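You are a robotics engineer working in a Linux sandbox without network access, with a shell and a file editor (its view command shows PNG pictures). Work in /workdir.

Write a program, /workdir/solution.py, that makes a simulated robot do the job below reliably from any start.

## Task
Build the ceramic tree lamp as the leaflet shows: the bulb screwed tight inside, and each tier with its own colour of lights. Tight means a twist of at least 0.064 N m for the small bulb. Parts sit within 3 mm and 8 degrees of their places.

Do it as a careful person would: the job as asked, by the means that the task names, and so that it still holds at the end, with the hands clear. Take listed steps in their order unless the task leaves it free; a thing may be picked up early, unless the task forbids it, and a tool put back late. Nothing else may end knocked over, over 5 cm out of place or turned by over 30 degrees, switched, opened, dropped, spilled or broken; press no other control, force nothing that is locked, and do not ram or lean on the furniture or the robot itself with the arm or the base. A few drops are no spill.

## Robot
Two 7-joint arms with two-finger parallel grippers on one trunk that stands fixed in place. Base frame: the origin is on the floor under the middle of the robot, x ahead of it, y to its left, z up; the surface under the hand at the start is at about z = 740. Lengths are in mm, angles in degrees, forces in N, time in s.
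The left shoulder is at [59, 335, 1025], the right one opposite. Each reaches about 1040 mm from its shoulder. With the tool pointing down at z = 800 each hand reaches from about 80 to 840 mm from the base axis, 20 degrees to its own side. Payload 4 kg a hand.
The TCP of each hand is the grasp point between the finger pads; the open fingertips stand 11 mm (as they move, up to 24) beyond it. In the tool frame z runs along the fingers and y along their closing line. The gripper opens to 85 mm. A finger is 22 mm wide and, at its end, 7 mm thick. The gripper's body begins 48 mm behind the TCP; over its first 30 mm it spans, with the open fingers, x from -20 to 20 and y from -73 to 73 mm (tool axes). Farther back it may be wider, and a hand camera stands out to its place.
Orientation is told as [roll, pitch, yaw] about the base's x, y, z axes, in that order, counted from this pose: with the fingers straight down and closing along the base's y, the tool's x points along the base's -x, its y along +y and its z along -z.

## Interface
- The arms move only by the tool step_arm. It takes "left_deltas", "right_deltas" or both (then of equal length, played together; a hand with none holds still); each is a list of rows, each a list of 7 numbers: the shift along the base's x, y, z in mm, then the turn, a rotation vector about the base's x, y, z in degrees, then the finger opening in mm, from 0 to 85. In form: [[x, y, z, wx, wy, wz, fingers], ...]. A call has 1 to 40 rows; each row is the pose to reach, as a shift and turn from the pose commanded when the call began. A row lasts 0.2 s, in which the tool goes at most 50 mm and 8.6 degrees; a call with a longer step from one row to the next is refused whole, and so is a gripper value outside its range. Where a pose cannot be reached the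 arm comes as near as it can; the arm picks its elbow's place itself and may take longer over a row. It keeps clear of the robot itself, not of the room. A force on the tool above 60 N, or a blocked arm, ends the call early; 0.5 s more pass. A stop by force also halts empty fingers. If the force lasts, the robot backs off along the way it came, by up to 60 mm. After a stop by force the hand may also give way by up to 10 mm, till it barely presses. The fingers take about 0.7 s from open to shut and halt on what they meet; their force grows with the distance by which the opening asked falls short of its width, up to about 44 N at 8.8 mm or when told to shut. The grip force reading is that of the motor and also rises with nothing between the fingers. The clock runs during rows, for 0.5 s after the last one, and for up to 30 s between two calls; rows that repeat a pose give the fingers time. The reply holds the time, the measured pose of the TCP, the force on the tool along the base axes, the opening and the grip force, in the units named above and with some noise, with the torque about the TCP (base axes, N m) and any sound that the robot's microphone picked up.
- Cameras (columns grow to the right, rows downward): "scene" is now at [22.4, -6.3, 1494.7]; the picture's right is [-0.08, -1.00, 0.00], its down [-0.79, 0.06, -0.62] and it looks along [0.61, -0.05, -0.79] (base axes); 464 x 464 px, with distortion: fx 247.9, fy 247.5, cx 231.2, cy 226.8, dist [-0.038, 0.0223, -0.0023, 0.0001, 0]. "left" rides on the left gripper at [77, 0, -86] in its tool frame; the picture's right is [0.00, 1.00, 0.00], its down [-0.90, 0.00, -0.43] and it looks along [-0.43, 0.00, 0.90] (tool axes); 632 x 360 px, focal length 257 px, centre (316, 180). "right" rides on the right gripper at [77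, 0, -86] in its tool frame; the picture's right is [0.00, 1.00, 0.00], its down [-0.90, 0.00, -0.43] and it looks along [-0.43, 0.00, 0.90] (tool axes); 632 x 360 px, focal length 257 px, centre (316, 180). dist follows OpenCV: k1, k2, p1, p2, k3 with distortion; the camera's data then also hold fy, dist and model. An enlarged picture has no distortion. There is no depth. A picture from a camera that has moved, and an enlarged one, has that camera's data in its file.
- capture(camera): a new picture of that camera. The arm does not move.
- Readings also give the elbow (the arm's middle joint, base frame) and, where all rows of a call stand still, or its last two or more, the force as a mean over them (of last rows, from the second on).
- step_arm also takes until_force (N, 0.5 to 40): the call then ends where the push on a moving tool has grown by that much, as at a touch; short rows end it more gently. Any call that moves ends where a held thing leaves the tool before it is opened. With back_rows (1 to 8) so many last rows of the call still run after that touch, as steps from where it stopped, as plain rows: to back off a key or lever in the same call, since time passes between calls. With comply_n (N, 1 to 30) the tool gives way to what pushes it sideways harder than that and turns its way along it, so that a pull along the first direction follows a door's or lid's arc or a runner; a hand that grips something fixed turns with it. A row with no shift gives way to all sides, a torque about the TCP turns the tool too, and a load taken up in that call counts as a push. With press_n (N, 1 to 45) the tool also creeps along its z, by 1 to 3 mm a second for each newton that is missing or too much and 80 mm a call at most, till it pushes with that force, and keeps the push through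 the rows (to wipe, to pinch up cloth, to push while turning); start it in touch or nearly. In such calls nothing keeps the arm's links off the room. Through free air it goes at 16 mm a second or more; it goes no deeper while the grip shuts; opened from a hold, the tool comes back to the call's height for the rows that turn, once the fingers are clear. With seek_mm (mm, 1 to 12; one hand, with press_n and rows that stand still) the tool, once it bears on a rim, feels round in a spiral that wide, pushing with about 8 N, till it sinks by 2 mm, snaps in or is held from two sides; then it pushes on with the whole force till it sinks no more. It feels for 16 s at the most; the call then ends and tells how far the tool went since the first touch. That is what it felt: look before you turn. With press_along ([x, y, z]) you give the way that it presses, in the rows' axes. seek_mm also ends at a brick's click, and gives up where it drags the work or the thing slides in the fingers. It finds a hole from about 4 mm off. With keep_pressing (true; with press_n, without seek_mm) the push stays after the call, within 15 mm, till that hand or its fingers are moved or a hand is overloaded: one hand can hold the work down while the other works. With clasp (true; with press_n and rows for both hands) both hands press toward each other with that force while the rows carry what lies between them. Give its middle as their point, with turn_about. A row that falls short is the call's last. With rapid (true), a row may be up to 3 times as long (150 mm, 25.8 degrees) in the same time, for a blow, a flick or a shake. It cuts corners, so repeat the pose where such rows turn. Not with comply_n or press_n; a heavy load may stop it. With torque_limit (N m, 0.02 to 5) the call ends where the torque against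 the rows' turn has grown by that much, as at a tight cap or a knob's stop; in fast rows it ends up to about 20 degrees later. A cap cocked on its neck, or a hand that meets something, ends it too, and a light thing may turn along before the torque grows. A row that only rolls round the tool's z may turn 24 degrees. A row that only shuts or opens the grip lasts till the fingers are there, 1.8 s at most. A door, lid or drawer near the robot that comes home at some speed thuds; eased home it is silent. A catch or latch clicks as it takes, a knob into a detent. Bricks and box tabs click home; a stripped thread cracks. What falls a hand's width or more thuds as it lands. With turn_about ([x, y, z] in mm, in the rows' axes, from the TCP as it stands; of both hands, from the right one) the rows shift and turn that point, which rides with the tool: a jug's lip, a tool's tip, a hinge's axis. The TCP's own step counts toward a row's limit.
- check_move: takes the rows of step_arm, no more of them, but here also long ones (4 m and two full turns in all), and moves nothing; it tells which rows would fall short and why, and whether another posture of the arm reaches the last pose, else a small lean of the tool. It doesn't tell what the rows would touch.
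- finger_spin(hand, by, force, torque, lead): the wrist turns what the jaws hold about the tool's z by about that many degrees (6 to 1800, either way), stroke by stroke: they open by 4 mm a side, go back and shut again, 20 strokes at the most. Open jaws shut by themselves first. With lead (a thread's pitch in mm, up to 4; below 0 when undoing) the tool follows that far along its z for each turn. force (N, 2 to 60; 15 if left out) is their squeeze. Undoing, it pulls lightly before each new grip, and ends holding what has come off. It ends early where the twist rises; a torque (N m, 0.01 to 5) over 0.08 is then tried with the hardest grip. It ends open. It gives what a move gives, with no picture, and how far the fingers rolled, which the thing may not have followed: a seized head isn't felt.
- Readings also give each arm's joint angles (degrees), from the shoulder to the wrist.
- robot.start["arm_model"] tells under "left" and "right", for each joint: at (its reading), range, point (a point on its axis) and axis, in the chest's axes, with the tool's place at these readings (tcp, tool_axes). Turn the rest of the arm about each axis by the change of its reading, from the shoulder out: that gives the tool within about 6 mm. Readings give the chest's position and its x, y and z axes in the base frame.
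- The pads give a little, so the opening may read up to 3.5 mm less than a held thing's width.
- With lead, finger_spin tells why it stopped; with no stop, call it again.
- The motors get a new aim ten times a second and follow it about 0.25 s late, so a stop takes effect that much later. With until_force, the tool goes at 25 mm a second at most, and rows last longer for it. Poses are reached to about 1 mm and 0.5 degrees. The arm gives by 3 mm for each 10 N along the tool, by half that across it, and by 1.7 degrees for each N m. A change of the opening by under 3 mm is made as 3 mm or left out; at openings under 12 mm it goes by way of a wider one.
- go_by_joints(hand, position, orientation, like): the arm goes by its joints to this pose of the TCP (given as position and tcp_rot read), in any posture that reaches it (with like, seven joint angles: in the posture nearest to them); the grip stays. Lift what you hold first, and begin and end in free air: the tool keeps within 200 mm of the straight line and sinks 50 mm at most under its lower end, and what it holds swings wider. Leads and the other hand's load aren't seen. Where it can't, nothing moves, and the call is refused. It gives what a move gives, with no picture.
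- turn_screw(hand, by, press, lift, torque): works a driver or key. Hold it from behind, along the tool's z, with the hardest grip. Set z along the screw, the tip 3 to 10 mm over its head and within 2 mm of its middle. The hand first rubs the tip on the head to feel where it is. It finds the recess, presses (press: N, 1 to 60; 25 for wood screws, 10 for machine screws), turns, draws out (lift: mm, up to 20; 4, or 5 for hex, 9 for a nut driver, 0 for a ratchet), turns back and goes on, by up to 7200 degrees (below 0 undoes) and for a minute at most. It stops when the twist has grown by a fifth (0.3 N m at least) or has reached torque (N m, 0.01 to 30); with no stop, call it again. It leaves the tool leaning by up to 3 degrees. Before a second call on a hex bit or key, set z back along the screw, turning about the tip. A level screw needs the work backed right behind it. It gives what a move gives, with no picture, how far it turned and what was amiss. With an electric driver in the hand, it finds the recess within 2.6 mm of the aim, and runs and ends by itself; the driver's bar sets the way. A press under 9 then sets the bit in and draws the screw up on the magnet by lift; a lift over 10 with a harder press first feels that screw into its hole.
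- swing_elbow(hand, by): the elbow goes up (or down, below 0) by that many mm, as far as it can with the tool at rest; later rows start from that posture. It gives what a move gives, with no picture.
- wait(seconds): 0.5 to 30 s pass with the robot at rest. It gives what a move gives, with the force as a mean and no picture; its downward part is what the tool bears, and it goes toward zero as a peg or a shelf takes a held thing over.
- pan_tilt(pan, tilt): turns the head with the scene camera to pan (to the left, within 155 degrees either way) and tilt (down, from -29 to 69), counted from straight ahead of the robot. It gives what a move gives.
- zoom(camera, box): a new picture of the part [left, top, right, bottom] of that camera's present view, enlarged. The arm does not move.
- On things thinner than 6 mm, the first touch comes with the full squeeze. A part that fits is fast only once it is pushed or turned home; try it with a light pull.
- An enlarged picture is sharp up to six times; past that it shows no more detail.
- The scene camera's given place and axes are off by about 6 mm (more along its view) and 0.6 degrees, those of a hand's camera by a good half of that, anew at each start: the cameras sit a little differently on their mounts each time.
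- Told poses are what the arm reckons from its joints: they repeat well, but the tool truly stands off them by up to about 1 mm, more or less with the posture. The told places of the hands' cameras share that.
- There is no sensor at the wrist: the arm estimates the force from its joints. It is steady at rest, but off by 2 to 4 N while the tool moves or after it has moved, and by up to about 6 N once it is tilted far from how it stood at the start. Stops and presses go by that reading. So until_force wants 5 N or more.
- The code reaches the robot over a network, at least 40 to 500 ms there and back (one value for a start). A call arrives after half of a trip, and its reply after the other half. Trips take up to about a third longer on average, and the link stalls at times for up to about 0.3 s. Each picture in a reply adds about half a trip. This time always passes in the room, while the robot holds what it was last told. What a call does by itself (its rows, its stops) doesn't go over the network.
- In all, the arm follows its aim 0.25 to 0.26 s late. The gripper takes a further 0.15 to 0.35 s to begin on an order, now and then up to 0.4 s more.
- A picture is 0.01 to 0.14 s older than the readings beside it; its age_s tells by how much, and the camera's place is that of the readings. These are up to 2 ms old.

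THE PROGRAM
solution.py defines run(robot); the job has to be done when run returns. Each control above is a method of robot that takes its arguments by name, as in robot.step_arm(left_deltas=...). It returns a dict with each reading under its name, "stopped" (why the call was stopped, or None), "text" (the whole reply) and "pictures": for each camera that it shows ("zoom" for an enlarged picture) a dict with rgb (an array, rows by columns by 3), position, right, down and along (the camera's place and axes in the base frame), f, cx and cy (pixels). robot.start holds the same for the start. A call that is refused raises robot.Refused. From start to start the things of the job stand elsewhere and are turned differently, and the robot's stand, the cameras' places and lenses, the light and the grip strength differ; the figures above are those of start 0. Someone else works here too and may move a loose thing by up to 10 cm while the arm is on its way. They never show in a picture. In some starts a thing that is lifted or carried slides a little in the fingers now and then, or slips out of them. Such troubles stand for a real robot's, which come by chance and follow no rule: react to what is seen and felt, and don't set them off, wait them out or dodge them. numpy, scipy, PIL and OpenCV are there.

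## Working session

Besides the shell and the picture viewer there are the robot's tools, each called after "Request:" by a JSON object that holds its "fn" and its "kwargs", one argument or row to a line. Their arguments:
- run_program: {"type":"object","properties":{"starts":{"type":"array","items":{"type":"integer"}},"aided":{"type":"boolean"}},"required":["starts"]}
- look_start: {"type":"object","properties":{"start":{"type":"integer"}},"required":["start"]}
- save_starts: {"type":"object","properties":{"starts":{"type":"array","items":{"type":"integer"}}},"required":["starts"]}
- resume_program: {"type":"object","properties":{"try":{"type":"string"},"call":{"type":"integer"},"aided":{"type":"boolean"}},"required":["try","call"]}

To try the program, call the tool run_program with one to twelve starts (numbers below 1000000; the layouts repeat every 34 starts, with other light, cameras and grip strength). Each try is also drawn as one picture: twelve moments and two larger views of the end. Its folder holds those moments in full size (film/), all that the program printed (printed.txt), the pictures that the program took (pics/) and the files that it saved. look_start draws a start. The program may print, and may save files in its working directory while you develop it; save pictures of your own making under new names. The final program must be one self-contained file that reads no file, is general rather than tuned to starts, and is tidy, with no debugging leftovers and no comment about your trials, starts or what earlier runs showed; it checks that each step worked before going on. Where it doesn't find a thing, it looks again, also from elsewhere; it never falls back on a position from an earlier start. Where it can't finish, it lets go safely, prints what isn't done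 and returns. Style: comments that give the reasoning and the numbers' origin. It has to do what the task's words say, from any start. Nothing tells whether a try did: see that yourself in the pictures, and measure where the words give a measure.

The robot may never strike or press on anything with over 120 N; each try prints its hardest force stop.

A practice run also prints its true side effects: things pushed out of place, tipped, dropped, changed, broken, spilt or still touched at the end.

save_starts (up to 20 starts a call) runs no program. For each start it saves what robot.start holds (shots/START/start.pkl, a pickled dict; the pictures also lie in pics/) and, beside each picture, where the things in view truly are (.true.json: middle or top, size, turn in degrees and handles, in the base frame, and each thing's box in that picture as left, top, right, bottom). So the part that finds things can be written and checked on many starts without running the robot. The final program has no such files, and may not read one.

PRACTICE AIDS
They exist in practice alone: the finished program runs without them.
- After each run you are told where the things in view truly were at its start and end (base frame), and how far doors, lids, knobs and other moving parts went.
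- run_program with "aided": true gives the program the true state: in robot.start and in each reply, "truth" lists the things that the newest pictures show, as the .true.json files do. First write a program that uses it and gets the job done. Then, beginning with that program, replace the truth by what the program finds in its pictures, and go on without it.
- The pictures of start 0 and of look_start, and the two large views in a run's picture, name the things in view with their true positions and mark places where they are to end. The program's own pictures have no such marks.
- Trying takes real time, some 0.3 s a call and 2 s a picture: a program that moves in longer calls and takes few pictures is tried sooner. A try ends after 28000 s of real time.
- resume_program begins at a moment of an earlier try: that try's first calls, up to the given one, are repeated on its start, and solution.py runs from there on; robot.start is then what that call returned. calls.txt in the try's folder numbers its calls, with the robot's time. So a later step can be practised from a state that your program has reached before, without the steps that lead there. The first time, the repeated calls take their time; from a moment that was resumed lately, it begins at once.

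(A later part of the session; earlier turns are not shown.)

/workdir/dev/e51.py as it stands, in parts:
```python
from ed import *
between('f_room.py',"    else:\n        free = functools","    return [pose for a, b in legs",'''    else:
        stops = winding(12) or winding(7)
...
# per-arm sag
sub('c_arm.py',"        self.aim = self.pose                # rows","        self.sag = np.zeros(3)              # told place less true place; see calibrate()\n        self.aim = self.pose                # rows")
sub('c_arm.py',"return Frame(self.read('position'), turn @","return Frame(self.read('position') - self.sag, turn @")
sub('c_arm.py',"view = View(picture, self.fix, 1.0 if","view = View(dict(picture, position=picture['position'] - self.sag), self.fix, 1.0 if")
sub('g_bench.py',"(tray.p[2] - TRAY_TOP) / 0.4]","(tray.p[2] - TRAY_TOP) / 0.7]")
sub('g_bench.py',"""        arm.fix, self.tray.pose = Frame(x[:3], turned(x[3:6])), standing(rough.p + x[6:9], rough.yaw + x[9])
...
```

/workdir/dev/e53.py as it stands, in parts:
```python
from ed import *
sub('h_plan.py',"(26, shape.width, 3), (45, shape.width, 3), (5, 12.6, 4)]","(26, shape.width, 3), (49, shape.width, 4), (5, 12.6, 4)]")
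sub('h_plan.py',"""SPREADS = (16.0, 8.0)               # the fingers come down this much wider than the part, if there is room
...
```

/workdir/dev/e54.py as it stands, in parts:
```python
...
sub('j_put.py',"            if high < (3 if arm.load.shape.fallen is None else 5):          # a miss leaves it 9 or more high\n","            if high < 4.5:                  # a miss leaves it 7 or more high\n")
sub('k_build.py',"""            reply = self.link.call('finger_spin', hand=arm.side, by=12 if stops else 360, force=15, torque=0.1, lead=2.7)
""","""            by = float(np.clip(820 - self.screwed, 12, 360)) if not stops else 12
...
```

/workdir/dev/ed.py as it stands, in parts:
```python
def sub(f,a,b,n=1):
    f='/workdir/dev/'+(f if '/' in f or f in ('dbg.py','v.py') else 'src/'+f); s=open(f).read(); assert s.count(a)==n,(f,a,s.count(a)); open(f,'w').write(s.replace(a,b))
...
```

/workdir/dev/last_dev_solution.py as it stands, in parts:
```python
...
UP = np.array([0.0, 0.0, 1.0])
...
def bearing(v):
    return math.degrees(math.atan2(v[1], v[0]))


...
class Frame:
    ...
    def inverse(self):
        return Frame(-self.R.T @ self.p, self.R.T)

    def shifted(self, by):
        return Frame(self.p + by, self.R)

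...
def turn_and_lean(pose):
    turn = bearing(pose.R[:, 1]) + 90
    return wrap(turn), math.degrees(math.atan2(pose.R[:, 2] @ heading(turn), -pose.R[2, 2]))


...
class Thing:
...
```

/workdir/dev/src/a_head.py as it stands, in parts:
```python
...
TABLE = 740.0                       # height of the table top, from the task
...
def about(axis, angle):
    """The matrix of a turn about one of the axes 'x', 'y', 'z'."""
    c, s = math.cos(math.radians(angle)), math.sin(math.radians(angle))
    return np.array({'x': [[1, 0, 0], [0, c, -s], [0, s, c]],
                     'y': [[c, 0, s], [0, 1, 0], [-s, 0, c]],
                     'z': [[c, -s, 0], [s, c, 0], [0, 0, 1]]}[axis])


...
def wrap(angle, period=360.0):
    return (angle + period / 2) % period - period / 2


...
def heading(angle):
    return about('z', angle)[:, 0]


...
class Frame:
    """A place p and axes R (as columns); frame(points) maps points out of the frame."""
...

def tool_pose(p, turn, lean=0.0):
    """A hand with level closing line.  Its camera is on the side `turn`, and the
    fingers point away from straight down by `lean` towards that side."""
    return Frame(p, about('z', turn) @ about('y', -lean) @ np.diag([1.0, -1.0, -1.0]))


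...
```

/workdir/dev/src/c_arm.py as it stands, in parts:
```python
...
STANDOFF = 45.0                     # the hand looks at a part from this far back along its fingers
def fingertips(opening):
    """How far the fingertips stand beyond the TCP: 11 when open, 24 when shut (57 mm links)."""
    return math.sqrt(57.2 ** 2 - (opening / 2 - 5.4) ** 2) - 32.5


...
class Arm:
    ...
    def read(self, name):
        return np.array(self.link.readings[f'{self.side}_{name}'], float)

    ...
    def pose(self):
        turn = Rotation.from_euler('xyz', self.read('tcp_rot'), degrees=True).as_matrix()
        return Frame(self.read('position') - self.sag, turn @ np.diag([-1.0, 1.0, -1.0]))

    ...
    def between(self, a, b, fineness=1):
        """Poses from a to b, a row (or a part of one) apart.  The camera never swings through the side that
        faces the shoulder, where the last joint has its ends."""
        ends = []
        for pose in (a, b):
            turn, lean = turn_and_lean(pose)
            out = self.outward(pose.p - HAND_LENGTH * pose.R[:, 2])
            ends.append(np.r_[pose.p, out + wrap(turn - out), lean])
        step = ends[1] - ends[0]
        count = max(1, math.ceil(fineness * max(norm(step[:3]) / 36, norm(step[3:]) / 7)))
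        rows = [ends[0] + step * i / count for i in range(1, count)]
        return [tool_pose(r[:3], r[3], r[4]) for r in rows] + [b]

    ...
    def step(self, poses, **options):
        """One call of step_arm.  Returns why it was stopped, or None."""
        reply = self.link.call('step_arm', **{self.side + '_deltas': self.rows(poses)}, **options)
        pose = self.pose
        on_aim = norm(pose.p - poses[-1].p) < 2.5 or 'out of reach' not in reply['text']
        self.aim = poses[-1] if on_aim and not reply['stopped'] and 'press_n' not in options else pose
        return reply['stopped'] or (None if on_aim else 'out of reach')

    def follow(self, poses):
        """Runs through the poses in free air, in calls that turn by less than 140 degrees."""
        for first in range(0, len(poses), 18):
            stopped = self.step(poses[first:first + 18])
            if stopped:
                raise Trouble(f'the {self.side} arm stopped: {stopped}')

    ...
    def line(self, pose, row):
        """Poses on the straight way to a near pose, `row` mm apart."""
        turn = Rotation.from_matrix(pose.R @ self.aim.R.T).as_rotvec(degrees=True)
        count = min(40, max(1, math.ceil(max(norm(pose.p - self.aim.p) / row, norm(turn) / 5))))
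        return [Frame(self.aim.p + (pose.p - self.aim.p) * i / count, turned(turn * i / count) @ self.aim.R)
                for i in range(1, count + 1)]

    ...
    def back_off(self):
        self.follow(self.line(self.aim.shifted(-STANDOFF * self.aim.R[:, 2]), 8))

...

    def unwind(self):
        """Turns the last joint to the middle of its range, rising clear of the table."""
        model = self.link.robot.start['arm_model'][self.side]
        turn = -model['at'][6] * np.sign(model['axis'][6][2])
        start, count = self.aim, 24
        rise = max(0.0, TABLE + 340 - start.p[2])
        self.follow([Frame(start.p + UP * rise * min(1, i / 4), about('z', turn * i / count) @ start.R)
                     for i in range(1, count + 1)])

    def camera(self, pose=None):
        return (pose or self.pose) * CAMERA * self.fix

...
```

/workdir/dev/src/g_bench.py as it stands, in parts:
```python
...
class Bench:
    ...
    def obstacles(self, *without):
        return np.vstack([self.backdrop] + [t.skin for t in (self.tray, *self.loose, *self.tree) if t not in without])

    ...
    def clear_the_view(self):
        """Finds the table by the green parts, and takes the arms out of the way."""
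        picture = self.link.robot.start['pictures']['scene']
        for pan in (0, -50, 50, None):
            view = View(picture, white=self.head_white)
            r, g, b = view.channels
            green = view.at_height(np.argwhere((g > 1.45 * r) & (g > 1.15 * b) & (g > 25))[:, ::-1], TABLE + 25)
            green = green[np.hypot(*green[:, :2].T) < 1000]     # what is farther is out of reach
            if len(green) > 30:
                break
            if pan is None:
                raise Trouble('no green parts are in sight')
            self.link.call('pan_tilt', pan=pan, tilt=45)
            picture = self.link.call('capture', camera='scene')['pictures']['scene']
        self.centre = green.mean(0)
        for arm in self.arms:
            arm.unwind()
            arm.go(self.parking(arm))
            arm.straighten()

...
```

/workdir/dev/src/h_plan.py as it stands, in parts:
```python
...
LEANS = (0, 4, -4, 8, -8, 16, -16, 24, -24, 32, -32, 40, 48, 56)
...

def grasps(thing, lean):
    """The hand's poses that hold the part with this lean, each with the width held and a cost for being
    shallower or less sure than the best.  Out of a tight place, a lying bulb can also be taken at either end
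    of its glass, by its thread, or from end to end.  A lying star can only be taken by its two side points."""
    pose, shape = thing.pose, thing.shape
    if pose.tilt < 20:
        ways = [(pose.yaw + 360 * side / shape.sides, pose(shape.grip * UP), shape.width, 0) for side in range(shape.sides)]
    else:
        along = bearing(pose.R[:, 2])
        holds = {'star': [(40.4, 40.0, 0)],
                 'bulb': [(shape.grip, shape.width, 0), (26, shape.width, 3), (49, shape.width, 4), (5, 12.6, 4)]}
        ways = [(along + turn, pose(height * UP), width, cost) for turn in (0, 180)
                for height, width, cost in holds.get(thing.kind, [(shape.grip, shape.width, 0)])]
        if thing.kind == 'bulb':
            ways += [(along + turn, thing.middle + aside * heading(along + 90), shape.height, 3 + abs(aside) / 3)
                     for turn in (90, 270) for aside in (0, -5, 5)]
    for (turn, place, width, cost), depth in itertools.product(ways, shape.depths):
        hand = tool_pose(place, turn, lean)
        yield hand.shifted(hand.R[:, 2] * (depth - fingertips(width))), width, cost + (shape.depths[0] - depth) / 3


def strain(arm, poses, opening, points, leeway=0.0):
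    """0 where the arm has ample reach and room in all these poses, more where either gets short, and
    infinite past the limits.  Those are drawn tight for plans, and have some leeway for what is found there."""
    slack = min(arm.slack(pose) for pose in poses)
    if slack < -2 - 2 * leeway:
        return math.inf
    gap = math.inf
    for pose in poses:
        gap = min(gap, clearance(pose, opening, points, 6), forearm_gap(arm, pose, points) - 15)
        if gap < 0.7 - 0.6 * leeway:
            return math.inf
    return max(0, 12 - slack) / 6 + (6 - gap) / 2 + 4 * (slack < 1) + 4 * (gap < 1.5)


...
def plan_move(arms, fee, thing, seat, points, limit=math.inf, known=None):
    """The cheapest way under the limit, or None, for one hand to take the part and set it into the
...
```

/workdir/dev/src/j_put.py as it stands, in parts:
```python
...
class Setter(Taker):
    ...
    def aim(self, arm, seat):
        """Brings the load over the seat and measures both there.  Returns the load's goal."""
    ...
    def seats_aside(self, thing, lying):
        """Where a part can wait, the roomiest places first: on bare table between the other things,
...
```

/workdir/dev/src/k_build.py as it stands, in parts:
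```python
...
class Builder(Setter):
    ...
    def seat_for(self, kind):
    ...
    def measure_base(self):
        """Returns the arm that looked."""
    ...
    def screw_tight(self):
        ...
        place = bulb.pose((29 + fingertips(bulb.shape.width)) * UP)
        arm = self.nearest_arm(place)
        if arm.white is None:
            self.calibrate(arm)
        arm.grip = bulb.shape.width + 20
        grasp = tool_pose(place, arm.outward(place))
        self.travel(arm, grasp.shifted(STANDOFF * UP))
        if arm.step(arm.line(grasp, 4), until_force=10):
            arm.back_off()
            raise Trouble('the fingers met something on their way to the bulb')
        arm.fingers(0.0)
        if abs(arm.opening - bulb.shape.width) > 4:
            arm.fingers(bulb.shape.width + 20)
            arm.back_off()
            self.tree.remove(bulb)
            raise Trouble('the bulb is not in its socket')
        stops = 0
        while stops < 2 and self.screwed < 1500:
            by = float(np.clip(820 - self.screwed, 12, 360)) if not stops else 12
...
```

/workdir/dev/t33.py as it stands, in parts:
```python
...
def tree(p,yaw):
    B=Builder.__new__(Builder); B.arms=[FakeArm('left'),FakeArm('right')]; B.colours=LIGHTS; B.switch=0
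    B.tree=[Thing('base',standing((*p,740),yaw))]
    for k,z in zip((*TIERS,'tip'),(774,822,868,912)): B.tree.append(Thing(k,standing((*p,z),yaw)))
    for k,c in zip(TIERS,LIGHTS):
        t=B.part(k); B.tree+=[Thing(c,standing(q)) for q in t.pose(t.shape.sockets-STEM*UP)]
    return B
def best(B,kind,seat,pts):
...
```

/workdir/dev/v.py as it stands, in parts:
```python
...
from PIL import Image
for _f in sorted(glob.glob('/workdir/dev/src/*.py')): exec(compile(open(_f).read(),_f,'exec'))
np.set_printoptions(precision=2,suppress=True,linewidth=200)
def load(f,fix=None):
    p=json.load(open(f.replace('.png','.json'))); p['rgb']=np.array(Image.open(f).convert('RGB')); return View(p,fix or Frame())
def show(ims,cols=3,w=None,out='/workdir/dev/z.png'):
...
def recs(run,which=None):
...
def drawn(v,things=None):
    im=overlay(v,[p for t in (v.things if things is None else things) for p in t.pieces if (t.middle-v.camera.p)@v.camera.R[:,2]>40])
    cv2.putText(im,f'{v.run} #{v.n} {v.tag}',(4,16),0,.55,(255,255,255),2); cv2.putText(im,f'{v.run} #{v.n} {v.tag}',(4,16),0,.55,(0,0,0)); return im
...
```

```bash
cd /workdir; grep -v -e wide -e REACH runs/028_start362/log.txt | cut -c1-130 | sed -n 6,40p | grep -v spin; awk '$1>=62 && $1<=110' runs/028_start362/joints.txt | cut -c1-120; echo; awk '$1>=72 && $1<=106' runs/028_start367/joints.txt | cut -c1-120
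```

```text
   67 ready (red yellow blue) (bulb) 19
   67 == step base after call 39
   81   #2 base [470.2 254.4 740.0] -90.04
   89 straighten left [-34.9 24.8 58.2 96.4 -14.5 89.7 22.3] [-75.3 18.2 0.0 95.0 -0.1 86.9 1.1]
   89 switch 179.96
   89 == step bulb after call 46
   89 stopover; direct 20.80
   89 take bulb left 6.38 [37.7 0.0] [291.6 521.8 773.3] 21.60 16.00
  123   #4 close (0.88 True) [-0.4 -0.9 0.0] 0.37
  132   #5 gripped 0.57 [-1.0 0.6 0.0] [0.0 0.0 0.0] 21.60
  134 put bulb [426.2 77.4 750.9] [45.0 0.3]
  140   #6 hover 0.62 [0.0 -0.7 0.2] [0.0 2.5 0.0] 21.60
  148   feel [0.0 0.0 0.0] stopped in row 22 (left hand): -1.12 [1.1 0.4 0.4] 21.60
  150 take bulb left 7.68 [-135.0 24.0] [456.8 108.1 769.6] 21.60 16.00
  164   #8 close (0.45 True) [2.2 1.7 0.0] 0.00
  174   #9 gripped 0.63 [0.0 -0.6 0.0] [0.0 0.0 0.0] 21.60
  175 put bulb [470.2 254.4 777.0] [-105.1 -65.9]
  182   #10 hover 0.62 [-0.0 -0.1 0.5] [0.0 0.0 0.0] 21.60
  182   #11 mouth [-0.5 -1.2 0.0]
  188   feel [0.0 0.0 0.0] stopped in row 18 (left hand): 0.77 [6.0 1.1 2.7] 21.60
  191 == step large after call 86
  353   #12 base [469.6 252.7 740.0] -104.16
  353 == step large after call 108
62 step_arm left [26.9, 39.3, -7.3, 104.8, 12.7, 36.5, -88.1] [451.3, 104.2, 789.7]
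63 step_arm left [27.3, 41.1, -6.6, 105.1, 12.9, 34.3, -88.3] [452.0, 104.3, 774.1]
64 step_arm left [27.3, 41.1, -6.6, 105.1, 12.9, 34.3, -88.3] [451.9, 104.2, 774.0]
65 step_arm left [26.8, 36.1, -7.7, 103.6, 11.4, 40.8, -87.0] [450.9, 102.5, 818.8]
66 step_arm left [-10.8, 40.0, -46.2, 113.9, 39.2, 28.2, 7.2] [462.3, 113.8, 830.2]
67 step_arm left [-20.9, 68.8, -71.2, 90.2, 42.7, 66.9, 81.7] [469.5, 120.5, 810.8]
68 swing_elbow left [-3.7, 49.1, -28.8, 91.1, -0.1, 54.9, 116.8] [469.0, 121.0, 810.3]
72 step_arm left [-3.6, 49.9, -28.7, 91.5, 0.2, 53.8, 116.8] [468.7, 120.5, 802.2]
73 step_arm left [-2.1, 52.8, -28.2, 93.7, 1.0, 48.4, 116.2] [458.4, 110.2, 769.1]
74 step_arm left [-2.1, 52.8, -28.2, 93.7, 1.0, 48.4, 116.2] [458.4, 110.2, 769.1]
77 step_arm left [-2.7, 49.7, -29.3, 93.1, 0.3, 51.9, 115.4] [458.5, 109.9, 799.2]
78 step_arm left [56.4, 54.7, 13.7, 97.2, 43.9, 76.3, 30.6] [465.2, 236.6, 869.4]
79 step_arm left [56.3, 57.5, 13.4, 97.0, 43.8, 74.5, 28.7] [464.9, 237.6, 845.6]
82 step_arm left [56.3, 57.6, 13.3, 96.8, 43.7, 74.6, 28.7] [464.3, 235.6, 845.1]
83 step_arm left [56.2, 59.1, 13.2, 96.4, 43.6, 73.9, 27.9] [464.5, 235.5, 833.4]
84 step_arm left [56.0, 60.7, 13.0, 96.0, 43.7, 73.1, 27.2] [465.9, 236.3, 820.6]
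85 step_arm left [56.1, 60.7, 13.0, 96.1, 43.7, 73.1, 27.1] [464.6, 235.9, 820.7]
86 step_arm left [58.7, 59.7, 11.4, 91.5, 41.0, 79.3, 29.3] [454.0, 196.1, 838.8]
87 step_arm left [22.2, 29.0, 15.8, 103.7, -9.1, 52.4, 14.5] [467.6, 249.5, 875.2]
88 step_arm left [22.2, 26.7, 16.7, 107.7, -10.8, 47.0, 11.6] [468.4, 253.2, 875.7]
89 step_arm left [20.8, 31.5, 14.9, 110.3, -12.8, 39.7, 13.3] [469.0, 252.6, 830.9]
90 step_arm left [20.9, 31.5, 15.1, 110.4, -12.7, 39.5, 12.9] [469.2, 253.4, 830.1]
91 finger_spin left [-22.0, 42.4, -49.3, 108.7, 42.1, 49.1, 142.0] [468.8, 254.2, 827.5]
92 finger_spin left [-21.9, 43.2, -50.2, 108.6, 43.7, 50.0, 140.0] [468.8, 253.2, 824.7]
93 finger_spin left [-26.1, 48.3, -59.5, 108.5, 51.9, 55.6, 173.4] [469.5, 252.9, 824.1]
94 finger_spin left [-20.7, 42.4, -48.1, 108.6, 42.3, 48.9, 132.6] [469.6, 252.7, 824.3]
95 finger_spin left [-22.3, 43.8, -51.2, 108.6, 44.9, 50.4, 142.7] [469.6, 252.7, 824.3]
96 finger_spin left [-23.7, 45.2, -54.0, 108.7, 47.4, 51.9, 152.5] [469.6, 252.8, 824.3]
97 finger_spin left [-25.0, 46.6, -56.8, 108.7, 49.7, 53.5, 162.4] [469.6, 252.8, 824.2]
98 finger_spin left [-19.6, 41.4, -46.3, 109.1, 41.3, 47.5, 126.5] [469.7, 252.6, 824.5]
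99 finger_spin left [-21.4, 42.8, -49.4, 108.9, 43.6, 49.2, 136.5] [469.7, 252.6, 824.5]
100 finger_spin left [-22.9, 44.3, -52.4, 108.8, 46.1, 50.9, 146.6] [469.5, 252.6, 824.5]
101 finger_spin left [-23.5, 44.8, -53.5, 108.8, 46.9, 51.4, 150.0] [469.5, 252.7, 824.5]
102 finger_spin left [-23.8, 45.1, -54.1, 108.8, 47.5, 51.7, 152.4] [469.9, 252.8, 824.5]
103 step_arm left [-23.8, 45.1, -54.1, 108.8, 47.5, 51.7, 152.4] [469.9, 252.7, 824.5]
104 step_arm left [-26.6, 41.3, -58.7, 106.1, 42.4, 57.5, 156.4] [469.5, 252.5, 869.6]
105 step_arm left [-15.4, 55.4, -66.3, 90.7, 52.4, 78.2, 175.4] [503.5, 202.2, 860.6]
106 swing_elbow left [-15.4, 55.4, -66.3, 90.9, 52.5, 78.1, 175.2] [503.4, 202.5, 860.4]
109 step_arm left [-21.5, 85.5, -111.5, 95.7, 82.6, 117.3, 175.0] [502.4, 247.0, 874.0]
110 step_arm left [-29.4, 84.9, -115.5, 105.1, 77.4, 116.9, 175.4] [463.8, 286.6, 888.1]

72 step_arm left [28.0, 69.1, 11.1, 44.1, 3.8, 86.6, -143.5] [616.8, 154.5, 769.4]
73 step_arm left [28.0, 69.1, 11.1, 44.1, 3.8, 86.6, -143.5] [616.7, 154.5, 769.2]
76 step_arm left [28.0, 66.8, 11.4, 43.5, 3.8, 89.4, -142.9] [616.4, 154.2, 799.7]
77 step_arm left [-70.3, 75.7, -60.3, 121.3, -33.9, 13.9, -47.5] [510.1, 270.9, 845.9]
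78 swing_elbow left [-47.0, 55.1, -22.0, 121.9, -80.5, 49.0, -8.0] [511.1, 271.0, 846.1]
81 step_arm left [-47.3, 54.9, -21.9, 122.1, -80.2, 49.1, -8.2] [509.1, 272.4, 847.1]
82 step_arm left [-47.2, 57.0, -21.6, 121.7, -80.8, 48.7, -6.2] [509.3, 272.4, 834.2]
83 step_arm left [-46.8, 59.2, -21.2, 121.0, -81.3, 48.5, -4.6] [510.1, 271.9, 820.6]
84 step_arm left [-46.9, 59.2, -21.1, 121.0, -81.1, 48.5, -4.7] [509.9, 272.8, 820.4]
85 step_arm left [-51.3, 55.5, -18.1, 121.3, -73.7, 52.8, -9.3] [488.4, 308.6, 838.8]
86 step_arm left [-3.6, 40.6, -11.4, 83.9, 0.3, 70.1, -27.4] [511.0, 269.2, 874.2]
87 step_arm left [-3.0, 33.2, -18.3, 97.1, 12.8, 51.9, -10.8] [517.4, 256.6, 875.4]
88 step_arm left [-2.0, 37.2, -16.6, 99.8, 14.4, 45.2, -12.1] [517.7, 257.7, 830.4]
89 step_arm left [-2.1, 37.2, -16.7, 99.8, 14.3, 45.2, -12.0] [517.5, 256.7, 830.3]
90 finger_spin left [-22.8, 49.1, -53.8, 99.0, 46.8, 57.1, 140.5] [519.4, 256.0, 828.4]
91 finger_spin left [-21.7, 47.8, -50.8, 99.3, 44.5, 54.9, 142.9] [520.0, 256.4, 825.9]
92 finger_spin left [-19.2, 45.5, -45.6, 99.6, 40.1, 52.0, 126.2] [519.7, 255.9, 825.6]
93 finger_spin left [-20.8, 46.8, -48.6, 99.5, 42.5, 53.4, 136.3] [519.8, 256.0, 825.6]
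94 finger_spin left [-22.2, 48.1, -51.4, 99.4, 44.8, 54.9, 146.4] [519.8, 256.1, 825.6]
95 finger_spin left [-23.5, 49.5, -54.2, 99.2, 47.1, 56.5, 156.8] [519.8, 256.2, 825.6]
96 finger_spin left [-18.5, 44.8, -43.9, 99.7, 38.4, 51.0, 120.8] [519.7, 256.2, 825.1]
97 finger_spin left [-20.1, 46.1, -46.9, 99.5, 40.8, 52.4, 130.9] [519.8, 256.3, 825.1]
98 finger_spin left [-21.4, 47.4, -49.7, 99.3, 43.2, 54.0, 140.6] [519.9, 256.2, 825.1]
99 finger_spin left [-21.9, 47.8, -50.6, 99.3, 44.0, 54.5, 144.1] [519.9, 256.2, 825.4]
100 finger_spin left [-22.0, 47.9, -51.0, 99.3, 44.3, 54.7, 145.4] [519.9, 256.2, 825.6]
101 step_arm left [-22.0, 47.9, -50.9, 99.3, 44.3, 54.7, 145.4] [520.0, 256.2, 825.6]
102 step_arm left [-23.8, 44.2, -54.4, 96.7, 40.3, 60.2, 148.4] [519.7, 256.5, 870.9]
103 step_arm left [-25.1, 89.7, -116.5, 95.2, 87.4, 117.4, 175.2] [525.0, 263.9, 868.7]
104 step_arm left [-31.1, 89.3, -119.2, 102.3, 82.4, 117.7, 175.0] [490.8, 294.3, 880.8]
105 step_arm left [-33.9, 88.9, -120.7, 106.2, 80.2, 117.7, 174.8] [473.6, 307.4, 886.5]
106 step_arm left [-35.4, 88.9, -121.6, 107.3, 78.6, 117.7, 175.1] [464.6, 314.4, 889.7]
```

```bash
cd /workdir/dev; python3 -c "
import pickle; s=pickle.load(open('../shots/0/start.pkl','rb')); print(s['arm_model']['left']['range'], s['arm_model']['right']['range'])"; cat > t58.py <<'E'
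from v import *
run,n=sys.argv[1],int(sys.argv[2])
v=next(recs(run,[n])); B=v.B
for a in B.arms: a.load=None
bulb=[t for t in B.loose if t.kind=='bulb'][0]; print(bulb.pose.p,bulb.middle,bearing(bulb.pose.R[:,2]),B.tree[0].pose.p, B.tray.pose.inverse()(bulb.middle))
pts=B.obstacles(bulb); seat=B.seat_for('bulb')
for arm in B.arms:
  ok=[]
  for lean in LEANS:
    for g,w,c in grasps(bulb,lean):
        back=-STANDOFF*g.R[:,2]; poses=[g,g.shifted(back/2),g.shifted(back),g.shifted(30*UP)]
        s=strain(arm,poses,w+5,pts)
        if s<math.inf: ok.append((round(float(c+s),1),lean,round(turn_and_lean(g)[0]),w))
  print(arm.side,len(ok),sorted(ok)[:6])
for aside in B.seats_aside(bulb,True):
    p=plan_move(B.arms,B.fee,bulb,aside,pts); print(aside.poses[0].p,p and p.cost)
    known={}; print([ (lambda p:p and round(float(p.cost),1))(plan_move(B.arms,B.fee,Thing('bulb',pose),seat,pts,math.inf,known)) for pose in aside.poses[::2]])
show([drawn(v)],1,900)
E
python3 t58.py 028_start368 3; python3 t58.py 028_start368 4 >/dev/null
```

```text
[[-175.0, 175.0], [-126.0, 126.0], [-175.0, 175.0], [2.0, 145.0], [-175.0, 175.0], [-117.0, 117.0], [-175.0, 175.0]] [[-175.0, 175.0], [-126.0, 126.0], [-175.0, 175.0], [2.0, 145.0], [-175.0, 175.0], [-117.0, 117.0], [-175.0, 175.0]]
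[857.59  86.55 750.9 ] [876.96 108.8  750.9 ] 48.96088302970073 [667.85 -82.7  740.  ] [-292.51  165.83   -7.1 ]
left 0 []
right 0 []
[ 547.88 -305.16  750.9 ] None
[12.8, 9.2, 7.6, 7.7, 7.8, 7.9, 9.9, 8.2, 7.8, None, None, None]
[ 523.88 -101.16  750.9 ] None
[7.5, 7.4, 7.5, 7.6, 7.7, 7.8, 8.1, 8.5, 7.9, 7.8, 7.7, 7.6]
[ 607.88 -233.16  750.9 ] None
[7.4, 7.4, 7.5, 8.6, 8.5, 7.8, 8.5, 8.5, 7.8, 8.0, None, None]
[655.88  30.84 750.9 ] None
[None, None, 8.2, 8.0, 8.1, 7.8, 8.1, 8.7, 8.0, 7.8, None, None]
[ 751.88 -101.16  750.9 ] None
[None, None, None, None, None, 8.0, 13.6, 10.9, 9.1, None, None, None]
```

View /workdir/dev/z.png

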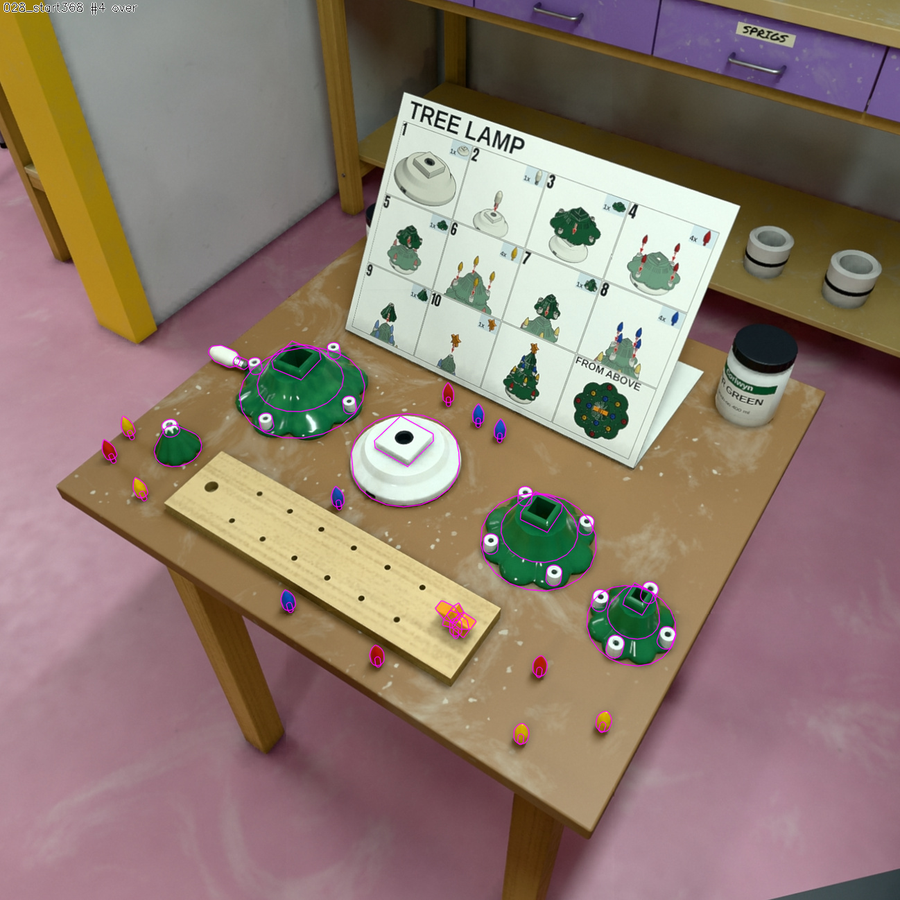

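```bash
cd /workdir/dev; cat > e55.py <<'E'
from ed import *
between('a_head.py','def tool_pose(',None,'''def tool_pose(p, turn, lean=0.0, roll=0.0):
    """A hand with its camera on the side `turn`.  The fingers point away from straight
    down by `lean` towards that side, and their closing line is off the level by `roll`."""
    return Frame(p, about('z', turn) @ about('x', roll) @ about('y', -lean) @ np.diag([1.0, -1.0, -1.0]))


def attitude(pose):
    """A hand's turn, lean and roll."""
    (_, y0, _), (_, y1, _), (x2, y2, z2) = pose.R
    return np.degrees([math.atan2(-y0, y1) + math.pi, math.atan2(x2, -z2), -math.asin(np.clip(y2, -1, 1))])

''')
import re,glob
for f in glob.glob('src/*.py')+glob.glob('t5*.py')+['v.py']:
    s=open(f).read(); open(f,'w').write(s.replace('turn_and_lean(','attitude('))
sub('c_arm.py',"""            turn, lean = attitude(pose)
""","""            turn, lean, roll = attitude(pose)
""")
sub('c_arm.py',"out + wrap(turn - out), lean])","out + wrap(turn - out), lean, roll])")
sub('c_arm.py',"tool_pose(r[:3], r[3], r[4])","tool_pose(r[:3], *r[3:])")
sub('f_room.py',"random.normal(attitude(near), (40, 12))","random.normal(attitude(near), (40, 12, 0))")
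sub('f_room.py',"turn, lean = attitude(direct","turn, lean, _ = attitude(direct")
sub('h_plan.py',"""    lean = attitude(place)[1]
    if abs(place.R[2, 1]) > 0.09 or abs(lean) > 85:
""","""    _, lean, roll = attitude(place)
    if abs(roll) > 20 or abs(lean) > 85:
""")
between('h_plan.py','def grasps(thing, lean):','def strain(','''def grasps(thing, lean):
    """The hand's poses that hold the part with this lean, each with the width held and a cost for being
    shallower or less sure than the best.  Where room or reach is short, the hand can roll round a lying
    light or bulb, and take the bulb at either end of its glass, by its thread, or from end to end.
    A lying star can only be taken by its two side points."""
    pose, shape = thing.pose, thing.shape
    if pose.tilt < 20:
        ways = [(pose(shape.grip * UP), pose.yaw + 360 * side / shape.sides, 0, shape.width, 0) for side in range(shape.sides)]
    else:
        along = bearing(pose.R[:, 2])
        holds = {'star': [(40.4, 40.0, 0)],
                 'bulb': [(shape.grip, shape.width, 0), (26, shape.width, 3), (49, shape.width, 4), (5, 12.6, 4)]}
        ways = [(pose(height * UP), along + turn, roll, width, cost + abs(roll) / 6)
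                for roll in ((0,) if thing.kind == 'star' else (0, -15, 15)) for turn in (0, 180)
                for height, width, cost in holds.get(thing.kind, [(shape.grip, shape.width, 0)])]
        if thing.kind == 'bulb':
            ways += [(thing.middle + aside * heading(along + 90), along + turn, 0, shape.height, 3 + abs(aside) / 3)
                     for turn in (90, 270) for aside in (0, -5, 5)]
    for (place, turn, roll, width, cost), depth in itertools.product(ways, shape.depths):
        hand = tool_pose(place, turn, lean, roll)
        yield hand.shifted(hand.R[:, 2] * (depth - fingertips(width))), width, cost + (shape.depths[0] - depth) / 3


''')
between('c_arm.py','    def unwind(self):','    def camera(self','''    def is_tangled(self):
        """Whether a joint is near its end.  A straight elbow only means a long reach."""
        low, high = np.array(self.link.robot.start['arm_model'][self.side]['range']).T
        angles = self.read('joint angles')
        return bool(np.delete(np.minimum(angles - low, high - angles), 3).min() < 5)

    def unwind(self, level):
        """Rises to that level and turns the last joint to the middle of its range."""
        self.step(self.line(self.aim.shifted(UP * max(0, level - self.aim.p[2])), 30))
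        turn = -self.sign * self.read('joint angles')[6]
        self.follow([self.aim * Frame(R=about('z', part)) for part in np.linspace(0, turn, 25)[1:]])

''')
sub('g_bench.py',"arm.unwind()","arm.unwind(TABLE + 340)")
sub('k_build.py',"""        arm.back_off()
        self.measure_base()  ""","""        arm.back_off()
        arm.unwind(0)
        self.measure_base()  """)
E
python3 e55.py; cat > t59.py <<'E'
from v import *
for a in [(30,20,10),(-170,-66,0),(100,80,-15),(0,0,0)]: print(a,attitude(tool_pose((0,0,0),*a)))
E
python3 t59.py; grep -n "attitude(" src/*.py | cut -c1-170; python3 t58.py 028_start368 3 | cut -c1-200
```

```text
(30, 20, 10) [30. 20. 10.]
(-170, -66, 0) [190. -66.  -0.]
(100, 80, -15) [100.  80. -15.]
(0, 0, 0) [ 0.  0. -0.]
src/a_head.py:112:def attitude(pose):
src/c_arm.py:111:            turn, lean, roll = attitude(pose)
src/f_room.py:59:        end = grow(tree, tool_pose(place, *random.normal(attitude(near), (40, 12, 0))))
src/f_room.py:96:    turn, lean, _ = attitude(direct[(len(direct) - 1) // 2])
src/f_room.py:108:        say('  detour', stops and [np.r_[s.p, attitude(s)] for s in stops])  #D
src/g_bench.py:229:        return chosen[:1] + sorted(chosen[1:], key=lambda pose: wrap(attitude(pose)[0] - out))
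src/h_plan.py:68:    _, lean, roll = attitude(place)
src/h_plan.py:86:            cost += fee(arm, grasp) + abs(lean) / 16 + abs(wrap(attitude(grasp)[0] - arm.outward(grasp.p))) / 300
src/h_plan.py:112:    turn = attitude(arm.aim)[0]
src/h_plan.py:129:    axes = about('z', attitude(arm.aim)[0])
src/i_hands.py:81:        say('take', thing, arm.side, plan.cost, np.array(attitude(plan.grasp)), plan.grasp.p, plan.width, plan.spread)  #D
src/i_hands.py:118:        held, axes = arm.held, about('z', attitude(arm.pose)[0])
src/j_put.py:21:        say('put', arm.load, goal.p, np.array(attitude(hover())))  #D
[857.59  86.55 750.9 ] [876.96 108.8  750.9 ] 48.96088302970073 [667.85 -82.7  740.  ] [-292.51  165.83   -7.1 ]
left 2 [(15.7, 24, 49, 21.6), (17.1, 24, 49, 21.6)]
right 0 []
[ 547.88 -305.16  750.9 ] None
[12.6, 9.2, 7.6, 7.7, 7.8, 7.9, 9.9, 8.2, 7.8, 14.0, None, None]
[ 523.88 -101.16  750.9 ] None
[7.5, 7.4, 7.5, 7.6, 7.7, 7.8, 8.1, 8.5, 7.9, 7.8, 7.7, 7.6]
[ 607.88 -233.16  750.9 ] None
[7.4, 7.4, 7.5, 8.6, 8.5, 7.8, 8.5, 8.5, 7.8, 8.0, None, None]
[655.88  30.84 750.9 ] None
[14.3, 13.7, 8.2, 8.0, 8.1, 7.8, 8.1, 8.7, 8.0, 7.8, 14.3, None]
[ 751.88 -101.16  750.9 ] None
[None, None, None, 25.3, 23.9, 8.0, 13.6, 10.9, 9.1, 14.5, None, None]
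```

```bash
cd /workdir; ls dev | head -200; wc -l dev/src/*
```

```text
P9.pkl
build.sh
bulbviews.pkl
cl.sh
dbg.py
e1.py
e10.py
e11.py
e2.py
e3.py
e4.py
e5.py
e50.py
e51.py
e52.py
e53.py
e54.py
e55.py
e6.py
e7.py
e8.py
e9.py
ed.py
last_dev_solution.py
lay0.pkl
lay11.pkl
lay2.pkl
lay3.pkl
lay33.pkl
lay49.pkl
lay56.pkl
lay9.pkl
lib0.py
lobes.py
mont.py
p.py
res.sh
sheet.py
sheet0.png
sheet1.png
sheet2.png
slides.py
sr.py
src
stats.py
sum.py
t1.py
t10.py
t11.py
t12.py
t13.py
t14.py
t15.py
t16.py
t17.py
t18.py
t19.py
t2.py
t20.py
t21.py
t22.py
t23.py
t24.py
t25.py
t3.py
t30.py
t31.py
t32.py
t33.py
t34.py
t35.py
t36.py
t37.py
t38.py
t39.py
t4.py
t40.py
t41.py
t42.py
t43.py
t44.py
t45.py
t5.py
t50.py
t51.py
t52.py
t53.py
t54.py
t55.py
t56.py
t57.py
t58.py
t59.py
t6.py
t7.py
t8.py
t9.py
u.py
v.py
z.png
z2.png
   116 dev/src/a_head.py
   264 dev/src/b_view.py
   217 dev/src/c_arm.py
   117 dev/src/d_parts.py
   231 dev/src/e_find.py
   111 dev/src/f_room.py
   263 dev/src/g_bench.py
   137 dev/src/h_plan.py
   129 dev/src/i_hands.py
   202 dev/src/j_put.py
   274 dev/src/k_build.py
  2061 total
```

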